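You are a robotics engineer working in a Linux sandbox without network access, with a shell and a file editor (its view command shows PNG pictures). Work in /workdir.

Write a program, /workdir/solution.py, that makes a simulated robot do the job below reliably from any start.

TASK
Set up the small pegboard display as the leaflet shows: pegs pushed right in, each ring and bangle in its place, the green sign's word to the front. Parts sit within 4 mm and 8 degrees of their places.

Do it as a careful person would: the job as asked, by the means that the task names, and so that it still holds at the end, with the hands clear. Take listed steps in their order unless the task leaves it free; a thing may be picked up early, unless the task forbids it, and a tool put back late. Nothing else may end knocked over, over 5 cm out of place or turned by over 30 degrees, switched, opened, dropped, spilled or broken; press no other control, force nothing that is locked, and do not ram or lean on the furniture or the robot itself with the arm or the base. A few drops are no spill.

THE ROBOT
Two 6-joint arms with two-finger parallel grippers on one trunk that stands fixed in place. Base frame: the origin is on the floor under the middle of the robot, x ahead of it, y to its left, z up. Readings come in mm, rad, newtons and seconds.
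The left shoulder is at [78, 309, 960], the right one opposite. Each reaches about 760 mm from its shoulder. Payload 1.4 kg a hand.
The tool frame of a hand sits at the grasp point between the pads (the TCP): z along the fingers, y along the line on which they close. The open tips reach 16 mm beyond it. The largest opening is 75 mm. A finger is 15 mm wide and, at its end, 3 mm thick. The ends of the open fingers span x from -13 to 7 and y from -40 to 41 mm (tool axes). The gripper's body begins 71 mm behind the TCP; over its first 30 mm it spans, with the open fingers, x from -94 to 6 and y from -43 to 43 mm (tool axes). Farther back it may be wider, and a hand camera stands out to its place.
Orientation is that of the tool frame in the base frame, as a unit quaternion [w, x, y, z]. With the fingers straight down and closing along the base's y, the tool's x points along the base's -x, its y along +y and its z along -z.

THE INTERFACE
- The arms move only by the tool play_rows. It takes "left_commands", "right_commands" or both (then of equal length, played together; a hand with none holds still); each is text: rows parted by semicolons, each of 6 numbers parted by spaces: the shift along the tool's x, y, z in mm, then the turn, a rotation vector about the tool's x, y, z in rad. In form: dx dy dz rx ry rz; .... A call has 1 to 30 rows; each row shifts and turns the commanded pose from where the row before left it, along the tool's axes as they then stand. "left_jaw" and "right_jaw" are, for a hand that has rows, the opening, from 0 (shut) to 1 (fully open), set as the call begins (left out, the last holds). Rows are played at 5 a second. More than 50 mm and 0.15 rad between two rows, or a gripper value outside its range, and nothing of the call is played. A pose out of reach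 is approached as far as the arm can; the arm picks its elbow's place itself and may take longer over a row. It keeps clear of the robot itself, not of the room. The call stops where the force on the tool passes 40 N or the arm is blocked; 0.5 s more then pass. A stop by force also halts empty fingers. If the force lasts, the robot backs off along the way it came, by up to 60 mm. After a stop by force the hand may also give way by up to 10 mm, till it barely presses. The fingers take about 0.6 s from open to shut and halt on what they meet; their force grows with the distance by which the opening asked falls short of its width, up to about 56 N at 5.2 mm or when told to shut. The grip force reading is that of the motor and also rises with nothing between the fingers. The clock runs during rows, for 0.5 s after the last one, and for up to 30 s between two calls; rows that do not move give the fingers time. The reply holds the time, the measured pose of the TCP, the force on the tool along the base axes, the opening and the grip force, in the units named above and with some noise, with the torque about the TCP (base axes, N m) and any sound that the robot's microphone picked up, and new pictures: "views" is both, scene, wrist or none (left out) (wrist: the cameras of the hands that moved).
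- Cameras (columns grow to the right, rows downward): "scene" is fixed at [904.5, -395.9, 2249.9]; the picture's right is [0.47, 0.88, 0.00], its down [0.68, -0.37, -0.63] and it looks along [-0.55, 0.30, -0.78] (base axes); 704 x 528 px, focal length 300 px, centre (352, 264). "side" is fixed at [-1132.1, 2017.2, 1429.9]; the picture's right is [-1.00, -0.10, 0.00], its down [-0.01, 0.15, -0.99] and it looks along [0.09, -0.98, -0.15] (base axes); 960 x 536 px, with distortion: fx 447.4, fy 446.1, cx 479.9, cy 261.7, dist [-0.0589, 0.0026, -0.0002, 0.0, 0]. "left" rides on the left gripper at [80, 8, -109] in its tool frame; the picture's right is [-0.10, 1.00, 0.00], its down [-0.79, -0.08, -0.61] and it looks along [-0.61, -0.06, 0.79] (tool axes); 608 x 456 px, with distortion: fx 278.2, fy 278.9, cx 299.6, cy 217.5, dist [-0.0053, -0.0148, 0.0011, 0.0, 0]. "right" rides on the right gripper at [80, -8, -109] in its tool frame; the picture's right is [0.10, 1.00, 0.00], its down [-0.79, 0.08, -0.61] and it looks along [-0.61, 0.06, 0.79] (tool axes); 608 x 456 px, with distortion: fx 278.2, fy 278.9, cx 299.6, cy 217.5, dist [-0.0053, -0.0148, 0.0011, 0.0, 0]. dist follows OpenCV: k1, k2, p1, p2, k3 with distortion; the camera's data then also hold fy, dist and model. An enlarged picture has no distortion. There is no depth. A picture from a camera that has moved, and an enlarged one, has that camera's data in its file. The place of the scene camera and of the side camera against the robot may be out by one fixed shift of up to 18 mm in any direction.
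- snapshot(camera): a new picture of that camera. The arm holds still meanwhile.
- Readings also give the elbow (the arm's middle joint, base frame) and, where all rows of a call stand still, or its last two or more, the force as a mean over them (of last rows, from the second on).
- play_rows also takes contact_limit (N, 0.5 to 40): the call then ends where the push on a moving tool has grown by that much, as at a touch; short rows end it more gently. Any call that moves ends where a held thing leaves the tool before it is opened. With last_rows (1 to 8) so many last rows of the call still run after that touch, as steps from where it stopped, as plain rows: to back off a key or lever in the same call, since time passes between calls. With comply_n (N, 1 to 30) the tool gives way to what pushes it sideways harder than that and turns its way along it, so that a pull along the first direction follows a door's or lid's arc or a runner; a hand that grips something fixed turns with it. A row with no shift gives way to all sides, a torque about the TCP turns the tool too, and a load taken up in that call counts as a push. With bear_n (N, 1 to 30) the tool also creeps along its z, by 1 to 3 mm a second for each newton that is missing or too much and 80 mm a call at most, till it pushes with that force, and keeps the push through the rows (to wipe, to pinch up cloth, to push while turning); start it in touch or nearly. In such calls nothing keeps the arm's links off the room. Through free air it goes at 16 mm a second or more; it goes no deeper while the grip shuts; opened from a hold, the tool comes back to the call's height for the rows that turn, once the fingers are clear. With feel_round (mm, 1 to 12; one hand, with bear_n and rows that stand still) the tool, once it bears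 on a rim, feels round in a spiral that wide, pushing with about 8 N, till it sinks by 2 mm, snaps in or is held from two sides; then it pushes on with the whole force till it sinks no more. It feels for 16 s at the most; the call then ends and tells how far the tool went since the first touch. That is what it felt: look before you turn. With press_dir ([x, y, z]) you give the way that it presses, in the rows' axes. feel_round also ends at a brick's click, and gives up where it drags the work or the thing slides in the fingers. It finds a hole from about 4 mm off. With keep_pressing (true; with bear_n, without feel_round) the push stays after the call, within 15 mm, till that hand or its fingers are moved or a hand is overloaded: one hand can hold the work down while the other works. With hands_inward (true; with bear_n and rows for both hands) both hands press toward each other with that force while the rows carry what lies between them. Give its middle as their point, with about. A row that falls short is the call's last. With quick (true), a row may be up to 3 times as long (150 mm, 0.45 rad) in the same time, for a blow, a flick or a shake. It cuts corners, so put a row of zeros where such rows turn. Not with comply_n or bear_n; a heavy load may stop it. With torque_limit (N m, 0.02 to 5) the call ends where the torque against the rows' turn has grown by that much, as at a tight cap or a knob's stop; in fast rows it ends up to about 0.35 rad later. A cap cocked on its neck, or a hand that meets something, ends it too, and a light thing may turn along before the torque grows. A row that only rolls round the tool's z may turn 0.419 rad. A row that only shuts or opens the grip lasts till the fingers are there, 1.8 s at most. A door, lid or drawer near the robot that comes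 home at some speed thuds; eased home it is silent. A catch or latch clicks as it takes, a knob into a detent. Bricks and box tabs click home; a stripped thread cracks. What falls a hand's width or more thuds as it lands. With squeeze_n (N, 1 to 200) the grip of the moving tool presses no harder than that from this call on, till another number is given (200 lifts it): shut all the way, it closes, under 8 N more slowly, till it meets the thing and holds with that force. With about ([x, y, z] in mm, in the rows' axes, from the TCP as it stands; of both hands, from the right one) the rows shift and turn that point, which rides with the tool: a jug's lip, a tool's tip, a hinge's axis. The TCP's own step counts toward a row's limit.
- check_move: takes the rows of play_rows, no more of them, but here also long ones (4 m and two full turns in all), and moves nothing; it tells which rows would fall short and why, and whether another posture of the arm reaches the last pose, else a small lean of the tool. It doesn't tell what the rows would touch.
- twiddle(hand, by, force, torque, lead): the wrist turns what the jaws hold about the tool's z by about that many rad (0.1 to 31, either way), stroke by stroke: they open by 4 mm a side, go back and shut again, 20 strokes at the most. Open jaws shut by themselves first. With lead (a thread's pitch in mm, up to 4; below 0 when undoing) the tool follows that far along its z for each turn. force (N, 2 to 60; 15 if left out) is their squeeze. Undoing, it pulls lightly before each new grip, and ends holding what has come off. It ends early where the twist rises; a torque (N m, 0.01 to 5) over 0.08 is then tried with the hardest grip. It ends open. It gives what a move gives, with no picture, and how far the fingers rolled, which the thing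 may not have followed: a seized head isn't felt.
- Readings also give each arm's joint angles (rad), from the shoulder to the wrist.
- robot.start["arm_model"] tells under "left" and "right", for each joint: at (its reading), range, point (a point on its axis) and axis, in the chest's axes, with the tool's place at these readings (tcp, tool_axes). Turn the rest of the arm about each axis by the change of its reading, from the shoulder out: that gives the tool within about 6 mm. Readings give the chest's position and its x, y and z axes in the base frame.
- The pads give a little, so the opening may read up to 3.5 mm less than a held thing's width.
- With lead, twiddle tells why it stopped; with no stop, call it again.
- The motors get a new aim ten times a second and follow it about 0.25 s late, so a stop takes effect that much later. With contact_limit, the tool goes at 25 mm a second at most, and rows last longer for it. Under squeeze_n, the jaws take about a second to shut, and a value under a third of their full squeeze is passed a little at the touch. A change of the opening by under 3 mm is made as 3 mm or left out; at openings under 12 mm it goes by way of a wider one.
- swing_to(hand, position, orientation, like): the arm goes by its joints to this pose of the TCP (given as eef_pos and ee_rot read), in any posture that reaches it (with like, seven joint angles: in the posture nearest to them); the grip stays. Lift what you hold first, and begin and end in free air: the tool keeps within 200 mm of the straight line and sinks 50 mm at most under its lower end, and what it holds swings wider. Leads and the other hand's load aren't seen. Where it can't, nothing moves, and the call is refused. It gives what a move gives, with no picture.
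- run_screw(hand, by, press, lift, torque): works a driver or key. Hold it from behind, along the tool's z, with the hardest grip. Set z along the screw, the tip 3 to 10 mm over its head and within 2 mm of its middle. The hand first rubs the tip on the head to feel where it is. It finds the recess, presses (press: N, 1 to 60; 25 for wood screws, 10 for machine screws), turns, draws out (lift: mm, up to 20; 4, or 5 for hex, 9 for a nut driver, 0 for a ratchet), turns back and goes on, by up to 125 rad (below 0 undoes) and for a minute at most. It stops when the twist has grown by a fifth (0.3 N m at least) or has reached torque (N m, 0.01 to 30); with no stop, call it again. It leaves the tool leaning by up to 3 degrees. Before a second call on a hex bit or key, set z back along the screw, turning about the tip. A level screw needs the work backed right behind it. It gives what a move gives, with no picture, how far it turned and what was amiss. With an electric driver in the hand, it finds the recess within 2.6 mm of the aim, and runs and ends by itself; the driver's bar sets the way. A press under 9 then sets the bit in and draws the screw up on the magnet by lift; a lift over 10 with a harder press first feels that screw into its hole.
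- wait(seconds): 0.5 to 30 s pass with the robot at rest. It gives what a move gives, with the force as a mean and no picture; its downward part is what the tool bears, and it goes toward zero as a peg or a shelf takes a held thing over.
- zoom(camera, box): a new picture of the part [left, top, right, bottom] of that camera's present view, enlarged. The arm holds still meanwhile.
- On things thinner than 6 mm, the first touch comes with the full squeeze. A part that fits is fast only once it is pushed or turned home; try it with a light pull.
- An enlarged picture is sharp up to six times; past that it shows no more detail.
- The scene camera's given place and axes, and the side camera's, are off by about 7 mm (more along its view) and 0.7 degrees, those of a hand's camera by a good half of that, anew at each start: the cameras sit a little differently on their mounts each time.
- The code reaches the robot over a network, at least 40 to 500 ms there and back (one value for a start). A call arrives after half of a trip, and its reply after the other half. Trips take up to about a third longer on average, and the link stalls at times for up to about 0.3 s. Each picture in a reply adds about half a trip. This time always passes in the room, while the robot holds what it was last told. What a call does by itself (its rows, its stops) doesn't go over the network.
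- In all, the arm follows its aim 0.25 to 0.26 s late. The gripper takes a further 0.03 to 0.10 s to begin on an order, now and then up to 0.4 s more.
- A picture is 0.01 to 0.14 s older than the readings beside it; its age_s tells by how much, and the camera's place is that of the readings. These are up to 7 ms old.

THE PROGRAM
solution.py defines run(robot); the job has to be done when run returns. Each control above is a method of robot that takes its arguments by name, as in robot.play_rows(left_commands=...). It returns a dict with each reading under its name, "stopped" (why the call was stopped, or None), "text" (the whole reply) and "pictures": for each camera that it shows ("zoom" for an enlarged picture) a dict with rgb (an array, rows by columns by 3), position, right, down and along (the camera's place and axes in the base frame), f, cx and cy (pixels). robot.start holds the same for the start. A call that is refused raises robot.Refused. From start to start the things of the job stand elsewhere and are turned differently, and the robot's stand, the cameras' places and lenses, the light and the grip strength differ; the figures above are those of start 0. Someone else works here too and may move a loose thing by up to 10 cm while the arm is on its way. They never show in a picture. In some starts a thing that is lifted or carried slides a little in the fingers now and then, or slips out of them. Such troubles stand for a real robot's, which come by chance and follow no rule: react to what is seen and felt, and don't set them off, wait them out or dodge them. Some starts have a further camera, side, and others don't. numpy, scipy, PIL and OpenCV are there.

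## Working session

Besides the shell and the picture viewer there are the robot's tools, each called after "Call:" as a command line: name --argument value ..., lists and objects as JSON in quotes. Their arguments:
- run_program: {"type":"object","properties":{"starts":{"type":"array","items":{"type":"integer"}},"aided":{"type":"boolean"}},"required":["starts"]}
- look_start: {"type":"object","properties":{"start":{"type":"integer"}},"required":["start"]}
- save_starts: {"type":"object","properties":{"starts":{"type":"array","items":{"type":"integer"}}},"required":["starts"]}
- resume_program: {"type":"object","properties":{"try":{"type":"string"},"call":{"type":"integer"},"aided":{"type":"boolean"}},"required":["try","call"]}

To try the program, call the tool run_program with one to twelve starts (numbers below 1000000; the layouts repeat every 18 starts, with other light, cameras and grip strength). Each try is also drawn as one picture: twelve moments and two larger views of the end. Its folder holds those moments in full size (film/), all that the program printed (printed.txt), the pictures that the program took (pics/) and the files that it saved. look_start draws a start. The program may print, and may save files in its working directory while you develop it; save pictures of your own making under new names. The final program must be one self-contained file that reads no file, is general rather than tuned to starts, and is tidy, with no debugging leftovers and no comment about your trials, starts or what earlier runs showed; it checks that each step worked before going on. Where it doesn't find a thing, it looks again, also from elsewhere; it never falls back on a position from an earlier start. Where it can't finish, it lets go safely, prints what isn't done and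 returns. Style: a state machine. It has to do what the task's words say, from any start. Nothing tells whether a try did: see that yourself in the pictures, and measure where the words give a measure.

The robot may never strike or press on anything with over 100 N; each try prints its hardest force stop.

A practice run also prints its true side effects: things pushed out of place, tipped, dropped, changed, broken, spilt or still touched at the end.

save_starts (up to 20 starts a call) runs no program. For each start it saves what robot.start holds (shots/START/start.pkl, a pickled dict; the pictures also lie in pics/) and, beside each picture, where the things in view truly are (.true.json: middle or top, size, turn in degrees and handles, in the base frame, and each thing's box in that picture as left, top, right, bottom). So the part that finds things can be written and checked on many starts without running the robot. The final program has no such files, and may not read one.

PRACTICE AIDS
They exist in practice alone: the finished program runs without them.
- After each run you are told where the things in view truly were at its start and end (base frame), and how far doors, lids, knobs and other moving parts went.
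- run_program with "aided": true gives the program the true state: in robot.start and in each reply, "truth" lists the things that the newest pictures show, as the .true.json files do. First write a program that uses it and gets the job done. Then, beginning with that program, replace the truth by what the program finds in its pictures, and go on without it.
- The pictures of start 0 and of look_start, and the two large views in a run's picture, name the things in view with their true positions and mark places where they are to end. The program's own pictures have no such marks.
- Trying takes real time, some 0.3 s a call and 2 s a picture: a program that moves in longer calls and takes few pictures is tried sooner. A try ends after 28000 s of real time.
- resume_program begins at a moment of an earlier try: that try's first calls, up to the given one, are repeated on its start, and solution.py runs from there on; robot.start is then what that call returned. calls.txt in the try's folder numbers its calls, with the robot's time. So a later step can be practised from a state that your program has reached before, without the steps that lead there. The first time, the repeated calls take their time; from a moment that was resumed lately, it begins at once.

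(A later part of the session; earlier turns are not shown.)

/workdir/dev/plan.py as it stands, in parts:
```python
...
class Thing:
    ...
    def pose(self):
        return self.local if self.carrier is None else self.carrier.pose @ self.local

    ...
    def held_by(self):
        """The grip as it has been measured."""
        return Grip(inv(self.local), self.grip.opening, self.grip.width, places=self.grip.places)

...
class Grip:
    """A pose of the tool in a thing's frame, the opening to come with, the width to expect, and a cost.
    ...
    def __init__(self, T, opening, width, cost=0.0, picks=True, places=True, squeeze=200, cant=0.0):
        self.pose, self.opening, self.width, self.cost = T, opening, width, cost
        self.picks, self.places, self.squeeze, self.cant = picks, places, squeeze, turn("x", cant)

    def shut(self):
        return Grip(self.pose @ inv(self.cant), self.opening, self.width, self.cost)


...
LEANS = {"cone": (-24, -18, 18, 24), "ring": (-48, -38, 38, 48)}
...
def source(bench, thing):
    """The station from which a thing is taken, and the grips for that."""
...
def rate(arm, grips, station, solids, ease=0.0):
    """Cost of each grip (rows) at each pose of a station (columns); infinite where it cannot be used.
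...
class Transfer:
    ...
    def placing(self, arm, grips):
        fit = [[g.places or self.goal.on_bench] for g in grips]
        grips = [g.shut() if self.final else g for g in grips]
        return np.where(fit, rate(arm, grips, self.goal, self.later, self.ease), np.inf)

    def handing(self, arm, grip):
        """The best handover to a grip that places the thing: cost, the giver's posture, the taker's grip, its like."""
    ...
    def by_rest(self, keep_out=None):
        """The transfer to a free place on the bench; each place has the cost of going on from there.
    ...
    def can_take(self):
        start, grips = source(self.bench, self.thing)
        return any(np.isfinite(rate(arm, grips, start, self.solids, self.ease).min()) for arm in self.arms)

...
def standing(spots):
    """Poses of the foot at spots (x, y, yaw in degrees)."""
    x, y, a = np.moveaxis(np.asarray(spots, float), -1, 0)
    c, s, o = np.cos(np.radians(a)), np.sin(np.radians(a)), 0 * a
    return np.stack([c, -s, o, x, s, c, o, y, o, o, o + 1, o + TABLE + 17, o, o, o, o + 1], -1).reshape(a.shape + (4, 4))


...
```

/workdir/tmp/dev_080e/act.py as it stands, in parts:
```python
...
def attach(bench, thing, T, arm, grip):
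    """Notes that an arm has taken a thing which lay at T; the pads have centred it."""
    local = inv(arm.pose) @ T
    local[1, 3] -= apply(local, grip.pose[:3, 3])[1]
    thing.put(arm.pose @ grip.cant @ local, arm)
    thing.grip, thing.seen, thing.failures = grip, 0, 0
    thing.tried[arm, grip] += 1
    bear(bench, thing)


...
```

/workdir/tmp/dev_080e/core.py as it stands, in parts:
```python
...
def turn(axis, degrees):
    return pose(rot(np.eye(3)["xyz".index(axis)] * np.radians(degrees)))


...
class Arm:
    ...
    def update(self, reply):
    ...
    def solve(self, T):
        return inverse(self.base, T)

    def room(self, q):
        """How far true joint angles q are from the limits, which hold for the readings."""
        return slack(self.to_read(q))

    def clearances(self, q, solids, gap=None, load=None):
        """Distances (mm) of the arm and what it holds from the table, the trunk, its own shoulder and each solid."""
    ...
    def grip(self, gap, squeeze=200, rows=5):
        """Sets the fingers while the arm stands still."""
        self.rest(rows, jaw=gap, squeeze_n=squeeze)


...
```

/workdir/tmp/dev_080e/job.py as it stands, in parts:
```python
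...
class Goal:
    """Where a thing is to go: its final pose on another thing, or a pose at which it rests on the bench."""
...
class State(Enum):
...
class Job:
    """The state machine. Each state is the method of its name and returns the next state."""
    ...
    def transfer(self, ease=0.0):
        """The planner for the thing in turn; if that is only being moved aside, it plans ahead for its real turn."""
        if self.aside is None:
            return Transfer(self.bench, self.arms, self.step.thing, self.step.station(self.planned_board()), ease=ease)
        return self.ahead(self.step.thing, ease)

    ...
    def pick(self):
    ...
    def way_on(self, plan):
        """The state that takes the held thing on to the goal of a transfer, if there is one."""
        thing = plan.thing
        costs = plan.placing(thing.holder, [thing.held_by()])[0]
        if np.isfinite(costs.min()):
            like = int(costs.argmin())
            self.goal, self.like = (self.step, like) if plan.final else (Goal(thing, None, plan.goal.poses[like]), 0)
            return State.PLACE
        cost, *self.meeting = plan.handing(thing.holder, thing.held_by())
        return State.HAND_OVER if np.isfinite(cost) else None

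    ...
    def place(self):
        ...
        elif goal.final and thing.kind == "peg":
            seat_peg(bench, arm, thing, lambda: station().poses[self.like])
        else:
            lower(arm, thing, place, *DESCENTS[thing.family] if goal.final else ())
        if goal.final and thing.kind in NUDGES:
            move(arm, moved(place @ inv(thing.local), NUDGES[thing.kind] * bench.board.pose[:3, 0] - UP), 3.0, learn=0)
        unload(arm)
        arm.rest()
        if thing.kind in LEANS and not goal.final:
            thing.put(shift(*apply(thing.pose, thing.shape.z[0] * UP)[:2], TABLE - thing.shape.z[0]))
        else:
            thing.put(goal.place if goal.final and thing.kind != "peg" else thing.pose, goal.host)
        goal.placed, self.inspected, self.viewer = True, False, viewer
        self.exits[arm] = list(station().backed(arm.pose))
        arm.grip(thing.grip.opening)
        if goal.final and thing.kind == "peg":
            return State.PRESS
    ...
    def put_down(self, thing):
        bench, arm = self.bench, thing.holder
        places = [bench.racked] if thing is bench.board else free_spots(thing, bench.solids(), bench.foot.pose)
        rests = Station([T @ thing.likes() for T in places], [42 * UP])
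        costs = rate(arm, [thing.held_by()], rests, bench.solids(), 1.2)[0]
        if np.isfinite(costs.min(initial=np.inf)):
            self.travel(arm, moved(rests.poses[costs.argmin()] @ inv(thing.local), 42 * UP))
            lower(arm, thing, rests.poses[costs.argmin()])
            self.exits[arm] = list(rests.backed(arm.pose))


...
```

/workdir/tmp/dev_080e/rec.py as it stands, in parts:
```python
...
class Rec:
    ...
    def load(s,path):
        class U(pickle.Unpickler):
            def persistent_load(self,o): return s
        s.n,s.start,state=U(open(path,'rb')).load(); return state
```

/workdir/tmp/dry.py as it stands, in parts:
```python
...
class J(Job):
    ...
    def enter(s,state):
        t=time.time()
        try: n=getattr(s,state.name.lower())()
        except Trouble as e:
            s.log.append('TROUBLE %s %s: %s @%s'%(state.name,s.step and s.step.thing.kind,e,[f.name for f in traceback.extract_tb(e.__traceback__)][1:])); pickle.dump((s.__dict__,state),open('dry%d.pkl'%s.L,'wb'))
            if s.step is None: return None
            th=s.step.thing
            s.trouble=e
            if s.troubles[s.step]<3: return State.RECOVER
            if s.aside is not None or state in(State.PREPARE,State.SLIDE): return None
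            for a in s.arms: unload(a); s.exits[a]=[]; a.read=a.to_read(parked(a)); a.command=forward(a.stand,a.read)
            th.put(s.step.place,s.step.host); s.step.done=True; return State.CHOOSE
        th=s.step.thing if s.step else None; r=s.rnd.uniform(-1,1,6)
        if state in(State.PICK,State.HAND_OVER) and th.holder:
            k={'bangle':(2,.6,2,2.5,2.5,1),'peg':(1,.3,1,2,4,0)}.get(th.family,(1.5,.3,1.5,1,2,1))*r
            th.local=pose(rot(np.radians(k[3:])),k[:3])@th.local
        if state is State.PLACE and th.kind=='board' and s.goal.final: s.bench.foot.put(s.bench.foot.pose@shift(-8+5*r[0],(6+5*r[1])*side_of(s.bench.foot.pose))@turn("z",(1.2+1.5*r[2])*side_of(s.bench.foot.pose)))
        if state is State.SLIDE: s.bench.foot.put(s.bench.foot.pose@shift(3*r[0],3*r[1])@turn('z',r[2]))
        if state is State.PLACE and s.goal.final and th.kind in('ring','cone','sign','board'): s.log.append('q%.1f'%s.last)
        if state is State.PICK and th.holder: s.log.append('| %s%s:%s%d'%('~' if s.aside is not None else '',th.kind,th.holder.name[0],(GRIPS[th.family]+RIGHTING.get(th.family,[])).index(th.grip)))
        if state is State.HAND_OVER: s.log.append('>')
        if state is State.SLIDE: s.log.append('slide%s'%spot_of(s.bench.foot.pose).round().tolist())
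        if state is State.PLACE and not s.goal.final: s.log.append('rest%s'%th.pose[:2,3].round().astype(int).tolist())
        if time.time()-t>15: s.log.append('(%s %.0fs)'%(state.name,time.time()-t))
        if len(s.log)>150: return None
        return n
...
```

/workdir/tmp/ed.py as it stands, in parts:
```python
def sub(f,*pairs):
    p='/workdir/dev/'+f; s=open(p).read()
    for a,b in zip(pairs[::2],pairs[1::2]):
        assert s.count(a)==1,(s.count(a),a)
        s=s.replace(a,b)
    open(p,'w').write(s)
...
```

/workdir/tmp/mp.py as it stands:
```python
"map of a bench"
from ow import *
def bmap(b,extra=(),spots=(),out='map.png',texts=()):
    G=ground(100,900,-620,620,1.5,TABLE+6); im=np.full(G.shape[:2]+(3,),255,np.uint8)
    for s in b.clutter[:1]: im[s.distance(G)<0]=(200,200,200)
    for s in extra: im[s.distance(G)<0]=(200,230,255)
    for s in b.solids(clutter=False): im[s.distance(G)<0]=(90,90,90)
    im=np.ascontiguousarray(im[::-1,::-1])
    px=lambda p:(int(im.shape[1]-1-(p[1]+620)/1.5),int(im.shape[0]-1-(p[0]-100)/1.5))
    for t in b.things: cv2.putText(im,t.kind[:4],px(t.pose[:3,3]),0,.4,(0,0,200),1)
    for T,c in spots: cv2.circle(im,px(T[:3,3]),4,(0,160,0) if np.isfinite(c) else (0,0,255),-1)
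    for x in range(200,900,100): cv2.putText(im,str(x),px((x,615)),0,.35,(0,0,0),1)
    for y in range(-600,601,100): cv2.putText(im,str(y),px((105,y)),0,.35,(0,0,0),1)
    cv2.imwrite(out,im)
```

```bash
cd /workdir/tmp; cat > c1.py <<'EOF'
from ow import *
import job
from job import *
d,state=pickle.load(open('dry28.pkl','rb'))
j=Job.__new__(Job); j.__dict__.update(d)
th=j.step.thing; arm=th.holder
print(th.local.round(2), (inv(th.grip.pose)).round(2))
plan=j.transfer(1.2); r=plan.by_rest(j.aside)
print(np.isfinite(r.goal.costs).sum(), len(r.goal.costs))
for g in (th.held_by(), th.grip, th.grip.shut()):
    c=r.placing(arm,[g])[0]; print(np.isfinite(c).sum(), c.min())
    tools=r.goal.poses@g.pose; q=arm.solve(tools); ok=arm.room(q)>0
    cl=arm.clearances(q[ok],r.later,22,np.zeros((0,4)))
    print(ok.sum(), cl[:,0].max(), np.sort(cl.min(1))[-5:])
EOF
python c1.py; grep -n "BANGLE\b" ../dev/see.py ../dev/find.py | head; sed -n 1,60p ../dev/find.py
```

```text
[[ -0.88  -0.02  -0.48   1.22]
 [ -0.09   0.99   0.14 -35.57]
 [  0.47   0.16  -0.87   9.5 ]
 [  0.     0.     0.     1.  ]] [[ -0.87  -0.    -0.5    1.  ]
 [  0.     1.     0.   -34.  ]
 [  0.5   -0.    -0.87  13.11]
 [  0.     0.     0.     1.  ]]
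1464 2328
0 inf
5 7.616131772417589 [-16.68 -16.68 -12.18   7.62   7.62]
4 10.708772562324496
17 7.464101615137906 [7.46 7.46 7.46 7.46 7.46]
2 43.112810312231986
12 6.203393943097353 [-4.93 -4.55  6.2   6.2   6.2 ]
../dev/see.py:92:BANGLE = Turned([(34.45, -8), (36.15, -4.3), (37.25, -1.2), (37.25, 1.2), (36.15, 4.3), (34.45, 8)], 31.65, (0, 5))
../dev/find.py:16:KINDS.update({colour: (BANGLE, colour, [(0, 8.0, 0)]) for colour in ("orange", "teal", "pink", "purple")})
from see import *
#BEGIN


# ---------------------------------------------------------------- finding the parts

FLAT = np.eye(4)
# Shape, colour, and the ways it may lie, the usual one first: turn about y, height, period of the turn about z.
KINDS = {"foot": (FOOT, "foot", [(0, 17.0, 360)]),
         "board": (BOARD, "board", [(0, 125.0, 180)]),
         "shelf": (SHELF, "shelf", [(0, 8.5, 180), (180, 8.5, 180), (90, 25.0, 360)]),
         "sign": (SIGN, "green", [(0, 22.3, 180), (90, 15.8, 360), (180, 22.3, 180)]),
         "peg": (PEG, "peg", [(90, 19.0, 360), (92, 7.8, 360)]),
         "cone": (CONE, "cone", [(0, 24.0, 0), (105, 9.9, 360), (96, 12.4, 360)]),
         "ring": (RING, "gold", [(0, 4.5, 0), (90, 11.4, 180)])}
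KINDS.update({colour: (BANGLE, colour, [(0, 8.0, 0)]) for colour in ("orange", "teal", "pink", "purple")})
COUNTS = {"peg": 6, "cone": 2, "ring": 2}
BENCH = (160, 860, -480, 520)
CELL = 2.0


def votes(picture, grid, views, boxes=(), steep=2):
    """Mean, over the views that see them, of a picture's values at the points of a grid."""
    total, weights = 0.0, 0.0
    for view in views:
        weight = (view.sample(view.open, grid) > 250) * np.abs(unit(grid - view.eye)[..., 2]) ** steep
        if len(boxes):
            weight[weight > 0] *= ~hidden(view.eye, grid[weight > 0], boxes)
        if weight.any():
            total, weights = total + weight * view.sample(picture(view), grid), weights + weight
    return (total / (weights + 0.012 * len(views)) + 0 * grid[..., 0]).astype(np.float32)


def coloured(colour):
    return lambda view: likeness(tint(view.blurred(0.5)) - view.arm.grey, colour).astype(np.float32)


def holed(view):
    """Dark spots on the board's colour."""
    image = view.blurred(1.0)
    closed = cv2.morphologyEx(image, cv2.MORPH_CLOSE, np.ones((17, 17), np.uint8))
    around = cv2.erode(likeness(tint(closed) - view.arm.grey, "board"), np.ones((9, 9), np.uint8))
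    return (np.clip((tint(closed) - tint(image))[..., 0] / 0.3, 0, 1) * around).astype(np.float32)


def stencil(shape, T):
    """Weights that score a shape's outline from above: positive on it, negative round it."""
    n = int((np.linalg.norm(shape.half) + 10) / CELL)
    grid = ground(-n * CELL, n * CELL + 1, -n * CELL, n * CELL + 1, CELL, 0)
    body = np.any([shape.inside(apply(inv(T), grid + z * UP)) for z in (-0.7 * shape.half.min(), 0, 3)], 0)
    away = cv2.distanceTransform(np.uint8(~body), cv2.DIST_L2, 3) * CELL
    rim = (away > 2.5) & (away < 9)
    return (body / body.sum() - rim / rim.sum()).astype(np.float32)


def peaks(scores, poses, grid, count, half):
    """The best poses by a stack of score maps, one map for each orientation."""
    best, which, found = scores.max(0), scores.argmax(0), []
    for _ in range(count):
        at = np.unravel_index(best.argmax(), best.shape)
```

```bash
cd /workdir/tmp; cat > e1.py <<'EOF'
from ed import *
sub('plan.py','''        return Grip(inv(self.local), self.grip.opening, self.grip.width, places=self.grip.places)''',
'''        grip = self.grip
        return Grip(inv(self.local) @ turn("x", grip.cant), grip.opening, grip.width, places=grip.places, cant=grip.cant)''',
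'''picks, places, squeeze, turn("x", cant)''','''picks, places, squeeze, cant''',
'''Grip(self.pose @ inv(self.cant), self.opening''','''Grip(self.pose @ turn("x", -self.cant), self.opening''')
sub('act.py','''arm.pose @ grip.cant @ local''','''arm.pose @ turn("x", grip.cant) @ local''')
sub('job.py','''        thing = plan.thing
        costs = plan.placing(thing.holder, [thing.held_by()])[0]
        if np.isfinite(costs.min()):
            like = int(costs.argmin())
            self.goal, self.like = (self.step, like) if plan.final else (Goal(thing, None, plan.goal.poses[like]), 0)
            return State.PLACE
        cost, *self.meeting = plan.handing(thing.holder, thing.held_by())''',
'''        thing, grip = plan.thing, plan.thing.held_by()
        costs = plan.placing(thing.holder, [grip])[0]
        if np.isfinite(costs.min()):
            like = int(costs.argmin())
            rest = Goal(thing, None, plan.goal.poses[like] @ grip.pose @ thing.local)
            self.goal, self.like = (self.step, like) if plan.final else (rest, 0)
            return State.PLACE
        cost, *self.meeting = plan.handing(thing.holder, grip)''',
'''        if thing.kind in LEANS and not goal.final:''','''        if thing.family in ("cone", "ring", "bangle") and not goal.final:''',
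'''rate(arm, [thing.held_by()], rests''','''rate(arm, [thing.held_by().shut()], rests''')
EOF
python e1.py; grep -n "cant" ../dev/*.py | grep -v "^../dev/plan" ; grep -n -A12 "def resting_play" ../dev/*.py
export OMP_NUM_THREADS=1 OPENBLAS_NUM_THREADS=1
(python dry.py 46 82 > dryA.txt 2>&1 &) ; python dry.py 28 64 > dryB.txt 2>&1; sleep 20; cat dryA.txt dryB.txt
```

```text
../dev/act.py:163:    thing.put(arm.pose @ turn("x", grip.cant) @ local, arm)
../dev/find.py:84:def resting_play(kind, T, reach, level=True):
../dev/find.py-85-    """How freely a thing on the bench may shift and turn in a fit, and the frame for that."""
../dev/find.py-86-    lift, lean = (1.0, 0.5) if level else (8.0, 2.0)
../dev/find.py-87-    if kind == "board":
../dev/find.py-88-        return [reach, reach, max(lift, 2), lean, 5.0, 5.0], T
../dev/find.py-89-    return [reach, reach, lift, lean, lean, 5.0], pose(p=T[:3, 3])
../dev/find.py-90-
../dev/find.py-91-
../dev/find.py-92-def refine(kind, T, views, boxes=(), reach=6.0, level=True):
../dev/find.py-93-    """Fits a thing that lies on the bench, from a rough pose."""
../dev/find.py-94-    play, frame = resting_play(kind, T, reach, level)
../dev/find.py-95-    return fit(*KINDS[kind][:2], T, views, play, reach, boxes, frame)
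../dev/find.py-96-
L46 (PREPARE 20s) ~orange:r2[397,-150] ~teal:r2[383,73] ~pink:r9[537,-71] ~pink:l10[534,-68] ~pink:l3[592,396] ~purple:r9[537,-71] ~purple:l9[662,321] ~cone:r15 (PICK 15s)[593,-348] ~ring:r7[370,2] ~ring:r10[636,-348] slide[664,-91,-156] slide[665,-88,-75] slide[514,-223,-44] board:l7 > q1.8 shelf:l6 > cone:l7 {5.8}[566,44] cone:l6[510,170] cone:l5[468,156] cone:r7[454,114] ring:l7 q1.8 cone:r2 q1.3 cone:r6 {inf}[468,-96] ring:r8 q1.7 cone:r2 q1.4 orange:r9 teal:l2 pink:l3 purple:l3[411,117] purple:r10 sign:l3[552,156] sign:l2[412,114] sign:r7 q1.3 [856, 339] 248s 245MB
-68] ~purple:l9[664,324] ~cone:r15[593,-348] ~ring:r7[370,2] ~ring:r10[636,-348] slide[665,-89,-157] slide[662,-91,-75] slide[519,-224,-44] board:l7 > q1.7 shelf:l6 > cone:l7 {5}[510,-12] ring:r8 q1.4 cone:r2 q1.3 cone:r6 {inf}[468,-110] ring:r8 q1.7 cone:r2 q1.4 orange:r8 teal:l2 pink:l3 purple:l3[412,114] purple:r10 sign:l3[552,156] sign:l2[412,114] sign:r7 q1.2 [785, 315] 237s 247MB
L28 (PREPARE 20s) ~teal:r2[383,74] ~pink:r3[535,-53] ~pink:l3[592,397] ~purple:r9[537,-71] ~purple:l9[535,-70] ~purple:l9[662,307] ~cone:r15 (PICK 18s)[426,-152] ~ring:r7[384,-124] ~ring:r10[440,114] slide[662,-90,-150] slide[661,-89,-131] slide[665,-90,-71] slide[545,-225,-31] board:l6 > q1.5 shelf:l6 > cone:r6 {3.9}[370,-12] cone:l6 {3.9}[370,-12] {3.9} cone:r2 {3.9} q1.4 {inf} ring:r8 q2.1 cone:r3 q1.4 {3.3} ring:r2 q1.1 orange:r9 teal:l2 pink:l3 purple:l4 sign:l3[552,156] sign:l2[412,114] sign:r8 q1.1 [786, 312] 222s 260MB
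L64 ~orange:r2[397,-150] ~teal:r2[382,87] ~pink:r8[539,-70] ~pink:l10[606,376] 
   TROUBLE PICK purple: no hand can take the purple @['pick'] 
   TROUBLE PICK purple: no hand can take the purple @['pick'] 
   TROUBLE PICK purple: no hand can take the purple @['pick'] 
   TROUBLE PICK purple: no hand can take the purple @['pick'] [69, 24] 53s 260MB
```

```bash
cd /workdir/tmp; sed -i 's/if s.troubles\[s.step\]<3: return State.RECOVER/if s.troubles[s.step]<(8 if s.aside is not None else 3): return State.RECOVER/' dry.py
export OMP_NUM_THREADS=1 OPENBLAS_NUM_THREADS=1
cat dryA.txt | tail -n +2; (python dry.py 64 12 30 > dryA.txt 2>&1 &) ; timeout 560 python dry.py 100 118 > dryB.txt 2>&1; cat dryA.txt dryB.txt
```

```text
-68] ~purple:l9[664,324] ~cone:r15[593,-348] ~ring:r7[370,2] ~ring:r10[636,-348] slide[665,-89,-157] slide[662,-91,-75] slide[519,-224,-44] board:l7 > q1.7 shelf:l6 > cone:l7 {5}[510,-12] ring:r8 q1.4 cone:r2 q1.3 cone:r6 {inf}[468,-110] ring:r8 q1.7 cone:r2 q1.4 orange:r8 teal:l2 pink:l3 purple:l3[412,114] purple:r10 sign:l3[552,156] sign:l2[412,114] sign:r7 q1.2 [785, 315] 237s 247MB
L64 (PREPARE 19s) ~orange:r2[397,-150] ~teal:r2[382,87] ~pink:r8[539,-70] ~pink:l10[606,376] 
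   TROUBLE PICK purple: no hand can take the purple @['pick'] 
   TROUBLE PICK purple: no hand can take the purple @['pick'] 
   TROUBLE PICK purple: no hand can take the purple @['pick'] 
   TROUBLE PICK purple: no hand can take the purple @['pick'] ~cone:r15 (PICK 18s) (CARRY 15s)[370,-13] ~ring:r7[510,-68] ~ring:r10[538,-26] slide[664,-89,-174] ~ring:r8[454,-110] ~ring:r8[440,100] slide[665,-89,-147] slide[662,-88,-74] slide[660,-90,-23] 
   TROUBLE PICK purple: no hand can take the purple @['pick'] 
   TROUBLE PICK purple: no hand can take the purple @['pick'] 
   TROUBLE PICK purple: no hand can take the purple @['pick'] 
   TROUBLE PICK purple: no hand can take the purple @['pick'] 
   TROUBLE PICK purple: no hand can take the purple @['pick'] [209, 66] 204s 253MB
L12 (PREPARE 17s) ~sign:l3[412,-180] ~cone:r6[370,212] ~cone:r6[524,-194] slide[571,105,168] slide[572,104,78] slide[536,89,36] board:l2 q1.4 shelf:l10 > {3.1} cone:l1 {3.1} q1.6 cone:r7 {2.9}[314,198] {2.9} cone:l0 {2.9} q1.3 {2.3} ring:r8[328,156] {2.3} ring:l0 q1.4 {2.4} ring:r9[328,156] {2.4} ring:l0 q1.1 orange:r7 teal:r8 pink:l3 purple:r8[442,-40] purple:l3 sign:l4 q1.4 [661, 271] 168s 253MB
L100 (PREPARE 18s) ~teal:r2[382,74] ~pink:r3[535,-52] ~pink:l3[592,396] ~purple:r9[537,-71] ~purple:l9[662,307] ~cone:r15 (PICK 17s)[426,-152] ~ring:r7[384,-124] ~ring:r10[370,2] slide[663,-89,-156] slide[664,-89,-132] slide[660,-88,-72] slide[549,-226,-31] board:l10 > q1.5 shelf:l6 > cone:r6 {3.8}[468,-68] cone:l6 {3.8}[496,170] cone:l7 {3.8}[580,58] cone:l7 {3.8}[524,16] {3.8} cone:r2 {3.8}[370,-292] {3.8} cone:r2 {3.8} q1.3 {inf} ring:r7 q1.9 cone:r3 q1.4 {3.3} ring:r2 q1 orange:r9 teal:l2 pink:l3 purple:l4 sign:l3[552,156] sign:l2[412,114] sign:r8 q1.2 [812, 324] 254s 261MB
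L118 ~teal:r2[383,74] ~pink:r3[535,-52] ~pink:l3[592,396] ~purple:r9[537,-71] ~purple:l9[663,321] ~cone:r15[426,-152] ~ring:r7[384,-124] ~ring:r10[370,-166] slide[661,-91,-150] slide[662,-93,-133] slide[665,-91,-73] slide[547,-221,-32] board:l6 > q1.5 shelf:l6 > cone:r6 {4}[370,-12] cone:l6[370,-12] ring:l7 q1.8 cone:r2 
   TROUBLE PLACE cone: no free way for the right arm @['place','travel','go','route'] q1.3 {inf} ring:r7 q1.9 cone:r3 q1.4 orange:r9 teal:l2 pink:l3 purple:l3[495,173] purple:l4 sign:l3[552,156] sign:l2[412,114] sign:r8 q1.1 [775, 313] 163s 261MB
```

```bash
cd /workdir/tmp; cat > c1.py <<'EOF'
from mp import *
import job
from job import *
d,state=pickle.load(open('dry64.pkl','rb'))
j=Job.__new__(Job); j.__dict__.update(d)
th=j.step.thing; b=j.bench
print(th.pose[:3,3], j.corners, j.step.picks)
plan=j.transfer(1.0); r=plan.by_rest(j.aside)
P=r.goal.poses[::24]; C=r.goal.costs[::24]
print(np.isfinite(C).sum(), len(C), plan.can_take(), r.pick())
start,grips=source(b,th)
for arm in j.arms:
    pk=rate(arm,grips,start,plan.solids,1.0).min(1); print(arm.name,pk.round(1)); print('  ',r.placing(arm,grips).min(1).round(1))
bmap(b,j.aside+[Box(standing(j.corners[-1]),FOOT.half)],list(zip(P,C)))
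EOF
python c1.py
```

```text
Traceback (most recent call last):
  File "/workdir/tmp/c1.py", line 4, in <module>
    d,state=pickle.load(open('dry64.pkl','rb'))
            ~~~~~~~~~~~^^^^^^^^^^^^^^^^^^^^^^^^
  File "/workdir/dev/act.py", line 19, in __init__
    super().__init__(text % thing.kind)
                            ^^^^^^^^^^
AttributeError: 'str' object has no attribute 'kind'. Did you mean: 'find'?
```

View /workdir/tmp/map.png

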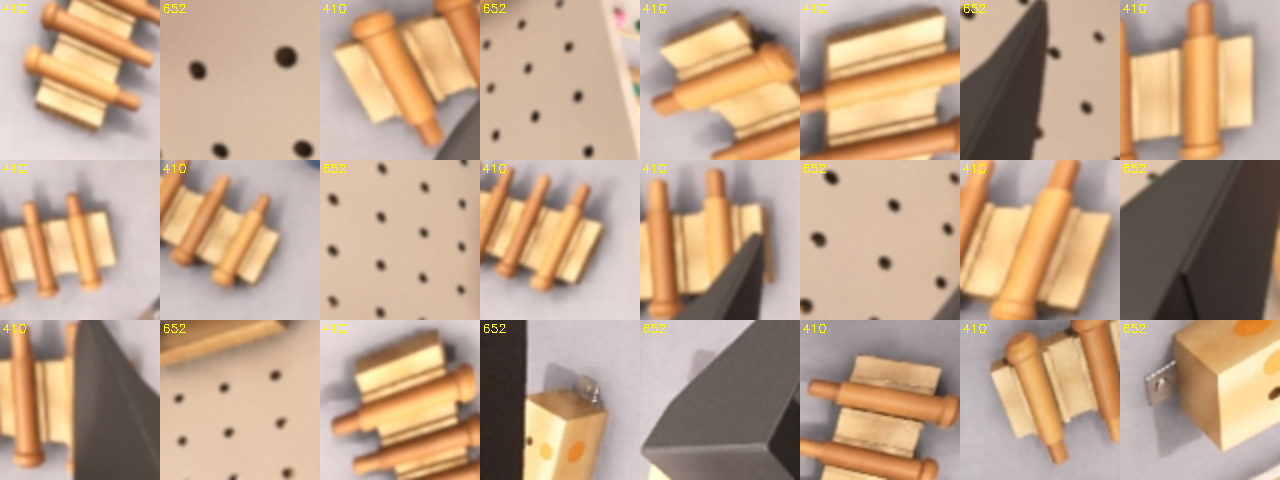

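```bash
cd /workdir/tmp; sed -i 's/^d,state=pickle/Lost.__init__=lambda s,*a:None\nd,state=pickle/' c1.py; python c1.py
```

```text
[ 531.01 -324.83  747.97] [array([ 524.  , -224.48,  -44.  ])] 9
0 108 True (inf, None, None, None)
left [inf inf inf inf inf inf inf inf inf inf inf inf]
   [inf inf inf inf inf inf inf inf inf inf inf inf]
right [1.3 1.  0.5 0.8 1.1 1.3 1.3 1.  0.5 0.7 1.  1.2]
   [inf inf inf inf inf inf inf inf inf inf inf inf]
```

View /workdir/tmp/map.png

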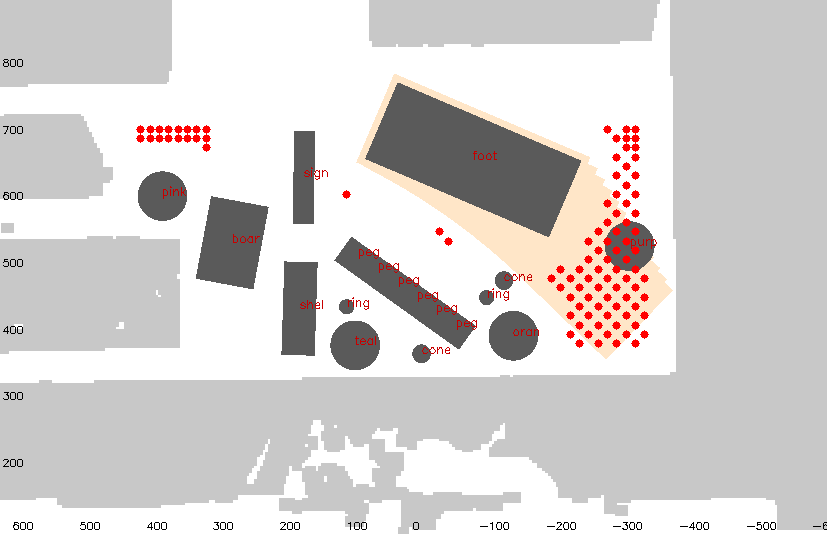

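```bash
cd /workdir; cat dev/dbg.py; cat tmp/fin.py; cat tmp/ff.py; cat tmp/build.py; cat tmp/dryA.txt | tail -2; ls runs | tail -12
```

```text
"development only: logs, marks and resumes"
import os; os.environ["OMP_NUM_THREADS"]=os.environ["OPENBLAS_NUM_THREADS"]="1"
import sys,os,time,pickle,traceback,json,glob; sys.path.insert(0,'/workdir/tmp')
import core,see,find,plan,act,job
from job import *
from rec import Rec
cv2.setNumThreads(1)
G=type('G',(),dict(E=None,robot=None,job=None,t0=time.time(),pic=0,stop=None,fits=[]))
SAVE_SIGHTS=True
NAME={'foot':'display foot','board':'small pegboard','shelf':'ring shelf','peg':'display peg','cone':'ring cone','ring':'wide band ring','bangle':'resin bangle','sign':'header sign'}
def _lost(s,thing,text='the %s is not where it was'): Trouble.__init__(s,text%getattr(thing,'kind','?')); s.thing=thing
Lost.__init__=_lost
def P(*a):
    with open('log.txt','a') as f: print('[%d]'%G.robot.n,*a,file=f)
def truth_of(thing,T=None):
    T=thing.pose if T is None else T
    c=[t for t in (G.robot.truth or []) if t['name']==NAME[thing.family] and 'centre' in t]
    if not c or G.E is None: return None
    p=apply(G.E,T[:3,3]); t=min(c,key=lambda t:np.linalg.norm(p-t['centre']))
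    return t,p-t['centre']
def align(bench):
    src=[];dst=[]; G.E=np.eye(4)
    f=truth_of(bench.foot)
    if f is None: G.E=None; return
    G.E=pose(p=-f[1])
    for it in range(3):
        src=[];dst=[]
        for th in bench.things:
            r=truth_of(th)
            if r is not None and np.linalg.norm(r[1])<(16,6,3)[it] and th.kind!='board': src.append(th.pose[:3,3]); dst.append(r[0]['centre'])
        if len(src)<3: return
        src=np.array(src);dst=np.array(dst); a=src-src.mean(0); b=dst-dst.mean(0)
        R=turn('z',np.degrees(np.arctan2((a[:,0]*b[:,1]-a[:,1]*b[:,0]).sum(),(a[:,:2]*b[:,:2]).sum())))
        G.E=pose(p=dst.mean(0)*[1,1,0])@R@pose(p=-src.mean(0)*[1,1,0])
    P('aligned',len(src),np.abs(apply(G.E,src)-dst).max(0))
_fit=see.careful_fit
def fit_(*a,**k):
    f=_fit(*a,**k); G.fits=G.fits[-8:]+[(f,a[:8])]; return f
act.careful_fit=fit_
_sight=act.sight
def sight_(bench,thing,views,*a,**k):
    T0=thing.pose; G.fits=[]; ok=_sight(bench,thing,views,*a,**k); f,args=min(G.fits,key=lambda x:np.abs(x[0].pose-thing.pose).sum()); r=truth_of(thing,f.pose); v=views[-1]
    fr=thing.holder.pose if thing.holder else np.eye(4)
    d=fr[:3,:3].T@(f.pose[:3,3]-T0[:3,3]); w=np.degrees(fr[:3,:3].T@log(f.pose[:3,:3]@T0[:3,:3].T))
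    P('  sight',thing.kind,'held' if thing.holder else '','' if ok else 'FAILED','sup %.2f/%.2f n %d'%(f.support,f.edges,f.seen),'d',d.round(1),w.round(1),'' if r is None else 'err %s'%r[1].round(1))
    if not hasattr(v,'im'): v.im=v.rgb[...,::-1].copy(); v.no=G.robot.n
    p,px,n,b=outline(args[0],f.pose,v,args[6] if len(args)>6 else ())
    for u in px: cv2.circle(v.im,(int(u[0]*8),int(u[1]*8)),8,(0,0,255) if thing.holder else (0,255,0),-1,cv2.LINE_AA,3)
    cv2.imwrite('s%04d.jpg'%v.no,v.im)
    if SAVE_SIGHTS:
        import copy,types
        w=copy.copy(v); w.arm=types.SimpleNamespace(grey=v.arm.grey,name=v.arm.name); w.blurs={}; del w.im
        w.rgb=cv2.imencode('.png',v.rgb,[cv2.IMWRITE_PNG_COMPRESSION,1])[1]; w.open=cv2.imencode('.png',v.open)[1]
        os.makedirs('sights',exist_ok=True)
        pickle.dump(dict(view=w,kind=thing.kind,args=args[:3]+(None,)+args[4:],pose=f.pose,held=bool(thing.holder),truth=r and r[0],E=G.E),open('sights/%d_%s.pkl'%(v.no,thing.kind),'wb'))
    return ok
act.sight=job.sight=sight_
_sunk=act.sunk
def sunk_(peg,view,place):
    r=_sunk(peg,view,place); P('  sunk %.1f'%r,apply(inv(place),apply(peg.pose,(0,0,38.8)))-[0,0,21.5],'tilt',np.degrees(inv(place)[:2,:3]@peg.pose[:3,2]).round(1)); return r
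act.sunk=sunk_
_settle=Arm.settle
def settle_(s,*a,**k):
    n=G.robot.n; r=_settle(s,*a,**k); P('  settle %.2f in %d'%(r,G.robot.n-n)); return r
Arm.settle=settle_
_take=Arm.take
def take_(s,r):
    x=[l for l in r['text'].split('\n') if l.strip() and not l.startswith(('clock','left_','right_','chest','head','truth')) and 'joints allow' not in l and 'stops so far' not in l]
    if r['stopped'] or x: P('  !',s.name,r['stopped'],' '.join(x)[:300])
    return _take(s,r)
Arm.take=take_
_grip=Arm.grip
def grip_(s,gap,*a,**k):
    _grip(s,gap,*a,**k)
    if gap==0: P('  grip',s.name,s.gap)
Arm.grip=grip_
def ALL(t): return GRIPS[t.family]+RIGHTING.get(t.family,[])
def statics(j): return (j.bench.clutter+[a.postures for a in j.arms]) if j.bench else []
def mark(j,state):
    if j.bench is None: return
    st=statics(j)
    if not os.path.exists('static.pkl'): pickle.dump((st,G.robot.start),open('static.pkl','wb'))
    class Pk(pickle.Pickler):
        def persistent_id(s,o):
            if o is G.robot: return 'robot'
            for k,x in enumerate(st):
                if o is x: return k
    for a in j.arms: a.reply=None
    os.makedirs('marks',exist_ok=True)
    f='marks/%d.pkl'%G.robot.n
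    if not os.path.exists(f): Pk(open(f,'wb')).dump((j,state,G.E))
def unmark(folder,call,robot=None):
    st,start=pickle.load(open(folder+'/static.pkl','rb'))
    class U(pickle.Unpickler):
        def persistent_load(s,o): return robot if o=='robot' else st[o]
    j,state,E=U(open('%s/marks/%d.pkl'%(folder,call),'rb')).load()
    same=lambda t,g:next((h for h in ALL(t) if g is not None and np.allclose(h.pose,g.pose) and h.places==g.places),g)
    for t in j.bench.things: t.shape=KINDS[t.kind][0]; t.grip=same(t,t.grip); t.visited=getattr(t,'visited',[]); t.missed=getattr(t,'missed',[]); t.failures=getattr(t,'failures',0)
    if j.meeting and j.step and j.meeting[1]: j.meeting[1]=same(j.step.thing,j.meeting[1])
    j.visits=getattr(j,'visits',Counter()); j.untidy=getattr(j,'untidy',[])
    for s in j.steps: s.pushes=getattr(s,'pushes',0); s.early=getattr(s,'early',False); s.rests=getattr(s,'rests',0)
    return j,state,E,start
_enter=Job.enter
def enter_(j,state):
    mark(j,state); t=time.process_time()
    if G.stop and G.stop(j,state): return None
    P(state.name,j.step.thing.kind if j.step else '','%.0fs'%(time.time()-G.t0))
    n=_enter(j,state)
    if n is State.RECOVER: P('  TROUBLE',j.trouble,[f.name for f in traceback.extract_tb(j.trouble.__traceback__)][1:]); j.trouble.__traceback__=None
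    if state is State.SURVEY and j.bench: align(j.bench); P('foot',spot_of(j.bench.foot.pose))
    th=j.step.thing if j.step else None
    if state is State.INSPECT: P('  inspect',' '.join('%s %.1f/%.0f'%(s.thing.kind,*s.misfit()) for s in j.steps if s.placed))
    if state is State.PICK and th.holder: P('  by',th.holder.name,ALL(th).index(th.grip))
    if state is State.CHECK: P('  misfit %.1f mm %.1f deg'%j.step.misfit(),(inv(j.step.host.pose)@th.pose-j.step.local)[:3,3])
    if state is State.SLIDE: P('  foot',spot_of(j.bench.foot.pose),'goal',j.course[-1])
    return n
Job.enter=enter_
def begin(robot,stop=None):
    G.robot=Rec(robot); G.stop=stop; G.job=Job(G.robot)
    try: G.job.run()
    finally: G.robot.save()
def resume(robot,folder,call,stop=None,before=None):
    G.robot=Rec(robot); G.stop=stop
    G.job,state,G.E,G.robot.start=unmark('/workdir/runs/'+folder,call,G.robot); G.robot.n=call
    if before: state=before(G.job) or state
    try: G.job.run(state)
    finally: G.robot.save()
"last true offsets of all mounted things in the board's frame"
from tru import *
import glob
for f in sorted(glob.glob('/workdir/runs/%s*'%sys.argv[1])):
    last={}
    for e in pickle.load(open(f+'/log.pkl','rb')):
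        truth=e['r'].get('truth')
        if not truth: continue
        ft=[t for t in truth if t['name']=='display foot']; b=[t for t in truth if t['name']=='small pegboard']
        if ft and b: yaw=ft[0]['yaw']; B=pose(p=b[0]['centre'])@turn('z',(yaw+180)%180-90)
        elif not last: continue
        for t in truth:
            if t['name'] in places() and 'centre' in t:
                p=apply(inv(B),t['centre']); d=p-places()[t['name']]; k=np.linalg.norm(d,axis=1).argmin()
                if np.linalg.norm(d[k])<15: last[t['name'],k]=(d[k],t.get('tilt'),(t['yaw']-yaw+90)%180-90,e['n'])
    print(f.split('/')[-1],len(last),' '.join('%s%d:%.1f/%s'%(n.split()[-1][:3],k,np.linalg.norm(d),('%d'%y if n.split()[-1] in('bangle','sign') else '')+('t%s'%t if 'peg' not in n and 'bang' not in n else '')) for (n,k),(d,t,y,c) in sorted(last.items())))
"final offsets in the foot frame"
from ts import *
import glob
np.set_printoptions(precision=1,suppress=True,linewidth=250,sign=' ')
for pat in sys.argv[1:]:
  for f in sorted(glob.glob('/workdir/runs/%s*'%pat)):
    last={}
    for e,F,out in series(f.split('/')[-1]): last.update(out)
    print(f[-3:],' '.join('%s:%.1f'%(k,np.linalg.norm(v)) for k,v in sorted(last.items())))
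    print('    ',*[k+str(last[k]) for k in 'B0 S0 c0 c1 r0 r1'.split() if k in last])
import re,sys
head='''"""Sets up the pegboard display as the leaflet shows.

Both hand cameras first survey the bench. From these pictures the program finds the arms' true kinematics and all
parts of the kit. A state machine then takes the parts through the leaflet's steps. Each part is looked at before it
is taken, in the hand, over its place and after it has been let go; what is amiss is searched for or done again.
"""
from collections import Counter
from contextlib import suppress
from enum import Enum, auto
from itertools import product

'''
parts=[open('/workdir/dev/core.py').read().rstrip()+'\n']
for m in ('cal','see','find','plan','act','job'):
    parts.append(open('/workdir/dev/%s.py'%m).read().split('#BEGIN\n',1)[1].rstrip()+'\n')
open(sys.argv[1] if len(sys.argv)>1 else '/workdir/solution.py','w').write(head+''.join(parts))
   TROUBLE PICK purple: no hand can take the purple @['pick'] [209, 66] 204s 253MB
L12 (PREPARE 17s) ~sign:l3[412,-180] ~cone:r6[370,212] ~cone:r6[524,-194] slide[571,105,168] slide[572,104,78] slide[536,89,36] board:l2 q1.4 shelf:l10 > {3.1} cone:l1 {3.1} q1.6 cone:r7 {2.9}[314,198] {2.9} cone:l0 {2.9} q1.3 {2.3} ring:r8[328,156] {2.3} ring:l0 q1.4 {2.4} ring:r9[328,156] {2.4} ring:l0 q1.1 orange:r7 teal:r8 pink:l3 purple:r8[442,-40] purple:l3 sign:l4 q1.4 [661, 271] 168s 253MB
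079_start155
079_start156
079_start157
079_start161
080_start158
080_start159
080_start160
080_start170
080_start172
080_start174
080_start179
080_start190
```

```bash
cd /workdir; ls runs/065_start109 | head -20; ls runs/080_start158 | grep -v '^s[0-9]'; cat dev/rec.py; cat tmp/ts.py tmp/tru.py; df -h . | tail -1; bash tmp/full.sh 'False'; cp -r dev tmp/dev_081
```

```text
calls.txt
film
film.png
pics
printed.txt
solution.py
calls.txt
film
film.png
log.pkl
log.txt
marks
pics
printed.txt
sights
solution.py
static.pkl
"development only: logs calls and saves state"
import pickle, time, io, numpy as np
np.set_printoptions(precision=2,suppress=True,linewidth=200)
class Rec:
    def __init__(s,robot):
        s.robot=robot; s.start=robot.start; s.Refused=robot.Refused; s.log=[]; s.n=0; s.truth=robot.start.get('truth')
    def __getattr__(s,name):
        if name.startswith('__'): raise AttributeError(name)
        f=getattr(s.robot,name)
        def g(**kw):
            s.n+=1; r=f(**kw)
            if r.get('truth'): s.truth=r['truth']
            s.log.append(dict(n=s.n,name=name,kw=kw,r={k:v for k,v in r.items() if k!='pictures'}))
            return r
        return g
    def save(s): pickle.dump(s.log,open('log.pkl','wb'))
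    def mark(s,tag,state):
        class P(pickle.Pickler):
            def persistent_id(self,o): return 'robot' if o is s else None
        with open('mark_%s.pkl'%tag,'wb') as f: P(f).dump((s.n,s.start,state))
        print('MARK',tag,s.n)
    def load(s,path):
        class U(pickle.Unpickler):
            def persistent_load(self,o): return s
        s.n,s.start,state=U(open(path,'rb')).load(); return state
"x offsets (foot frame) of mounted things over time, whenever they change: ts.py RUN c0 [c1]"
import sys,pickle; sys.path.insert(0,'/workdir/tmp')
from tru import *
PL={k:v+SEAT[:3,3] for k,v in places().items()}; PL['small pegboard']=SEAT[None,:3,3]
AB={'display peg':'p','ring shelf':'S','ring cone':'c','wide band ring':'r','resin bangle':'b','header sign':'G','small pegboard':'B'}
def series(run):
    F=None
    for e in pickle.load(open('/workdir/runs/%s/log.pkl'%run,'rb')):
        tr=e['r'].get('truth') or []; out={}
        for t in tr:
            if t['name']=='display foot': F=pose(p=t['centre'])@turn('z',(t['yaw']+180)%180-90)
        if F is None: continue
        for t in tr:
            if t['name'] in PL and 'centre' in t:
                d=apply(inv(F),t['centre'])-PL[t['name']]; k=np.linalg.norm(d,axis=1).argmin()
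                if np.linalg.norm(d[k])<12: out[AB[t['name']]+str(k)]=d[k]
        yield e,F,out
if __name__=='__main__':
    states={}
    for l in open('/workdir/runs/%s/log.txt'%sys.argv[1]):
        w=l.split()
        if len(w)>2 and w[1].isupper() and w[1] in('PLACE','CHECK','PICK','INSPECT','PRESS','RECOVER'): states[int(w[0][1:-1])]=w[1]+' '+w[2]
    keys='B0 p0 p1 S0 c0 r0 c1 r1 p3 p4 p5'.split(); last={}; old=None; print(' '*20,*['%5s'%k for k in keys])
    for e,F,out in series(sys.argv[1]):
        last.update(out)
        if int(sys.argv[2])<=e['n']<=int((sys.argv+[99999])[3]):
            v=np.array([last.get(k,[np.nan])[0] for k in keys])
            if old is None or np.nanmax(np.abs(v-old[0]))>.55 or np.abs(F-old[1]).max()>0:
                old=v,F; print('%4d %-15s'%(e['n'],states[max(c for c in states if c<e['n'])]),*['%5.1f'%x for x in v],F[:2,3])
"true offsets of all mounted things in the board's frame"
import sys,pickle; sys.path.insert(0,'/workdir/dev')
from job import *
np.set_printoptions(precision=1,suppress=True,linewidth=200)
def places():
    d={'display peg':[peg_place(h) for h in PEG_HOLES],'ring shelf':[SHELF_PLACE],'ring cone':[SHELF_PLACE@r for r in RECESSES],
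       'wide band ring':[SHELF_PLACE@r@RING_PLACE for r in RECESSES],'resin bangle':[bangle_place(c) for c in BANGLE_HOLES],'header sign':[SIGN_PLACE]}
    return {k:np.array([T[:3,3] for T in v]) for k,v in d.items()}
def offsets(truth):
    f=[t for t in truth if t['name']=='display foot']; b=[t for t in truth if t['name']=='small pegboard']
    if not f or not b: return []
    B=pose(p=b[0]['centre'])@turn('z',(f[0]['yaw']+180)%180-90)
    out=[]
    for t in truth:
        if t['name'] in places() and 'centre' in t:
            p=apply(inv(B),t['centre']); d=p-places()[t['name']]; k=np.linalg.norm(d,axis=1).argmin()
            if np.linalg.norm(d[k])<15: out.append((t['name'],k,d[k]))
    return out
if __name__=='__main__':
    for e in pickle.load(open('/workdir/runs/%s/log.pkl'%sys.argv[1],'rb')):
        if e['r'].get('truth') and int(sys.argv[3])<=e['n']<=int(sys.argv[4]):
            o=[x for x in offsets(e['r']['truth']) if sys.argv[2] in x[0]]
            if o: print(e['n'],*['%d%s'%(k,d) for _,k,d in o])
/dev/vda        252G   25G   57G  31% /
```

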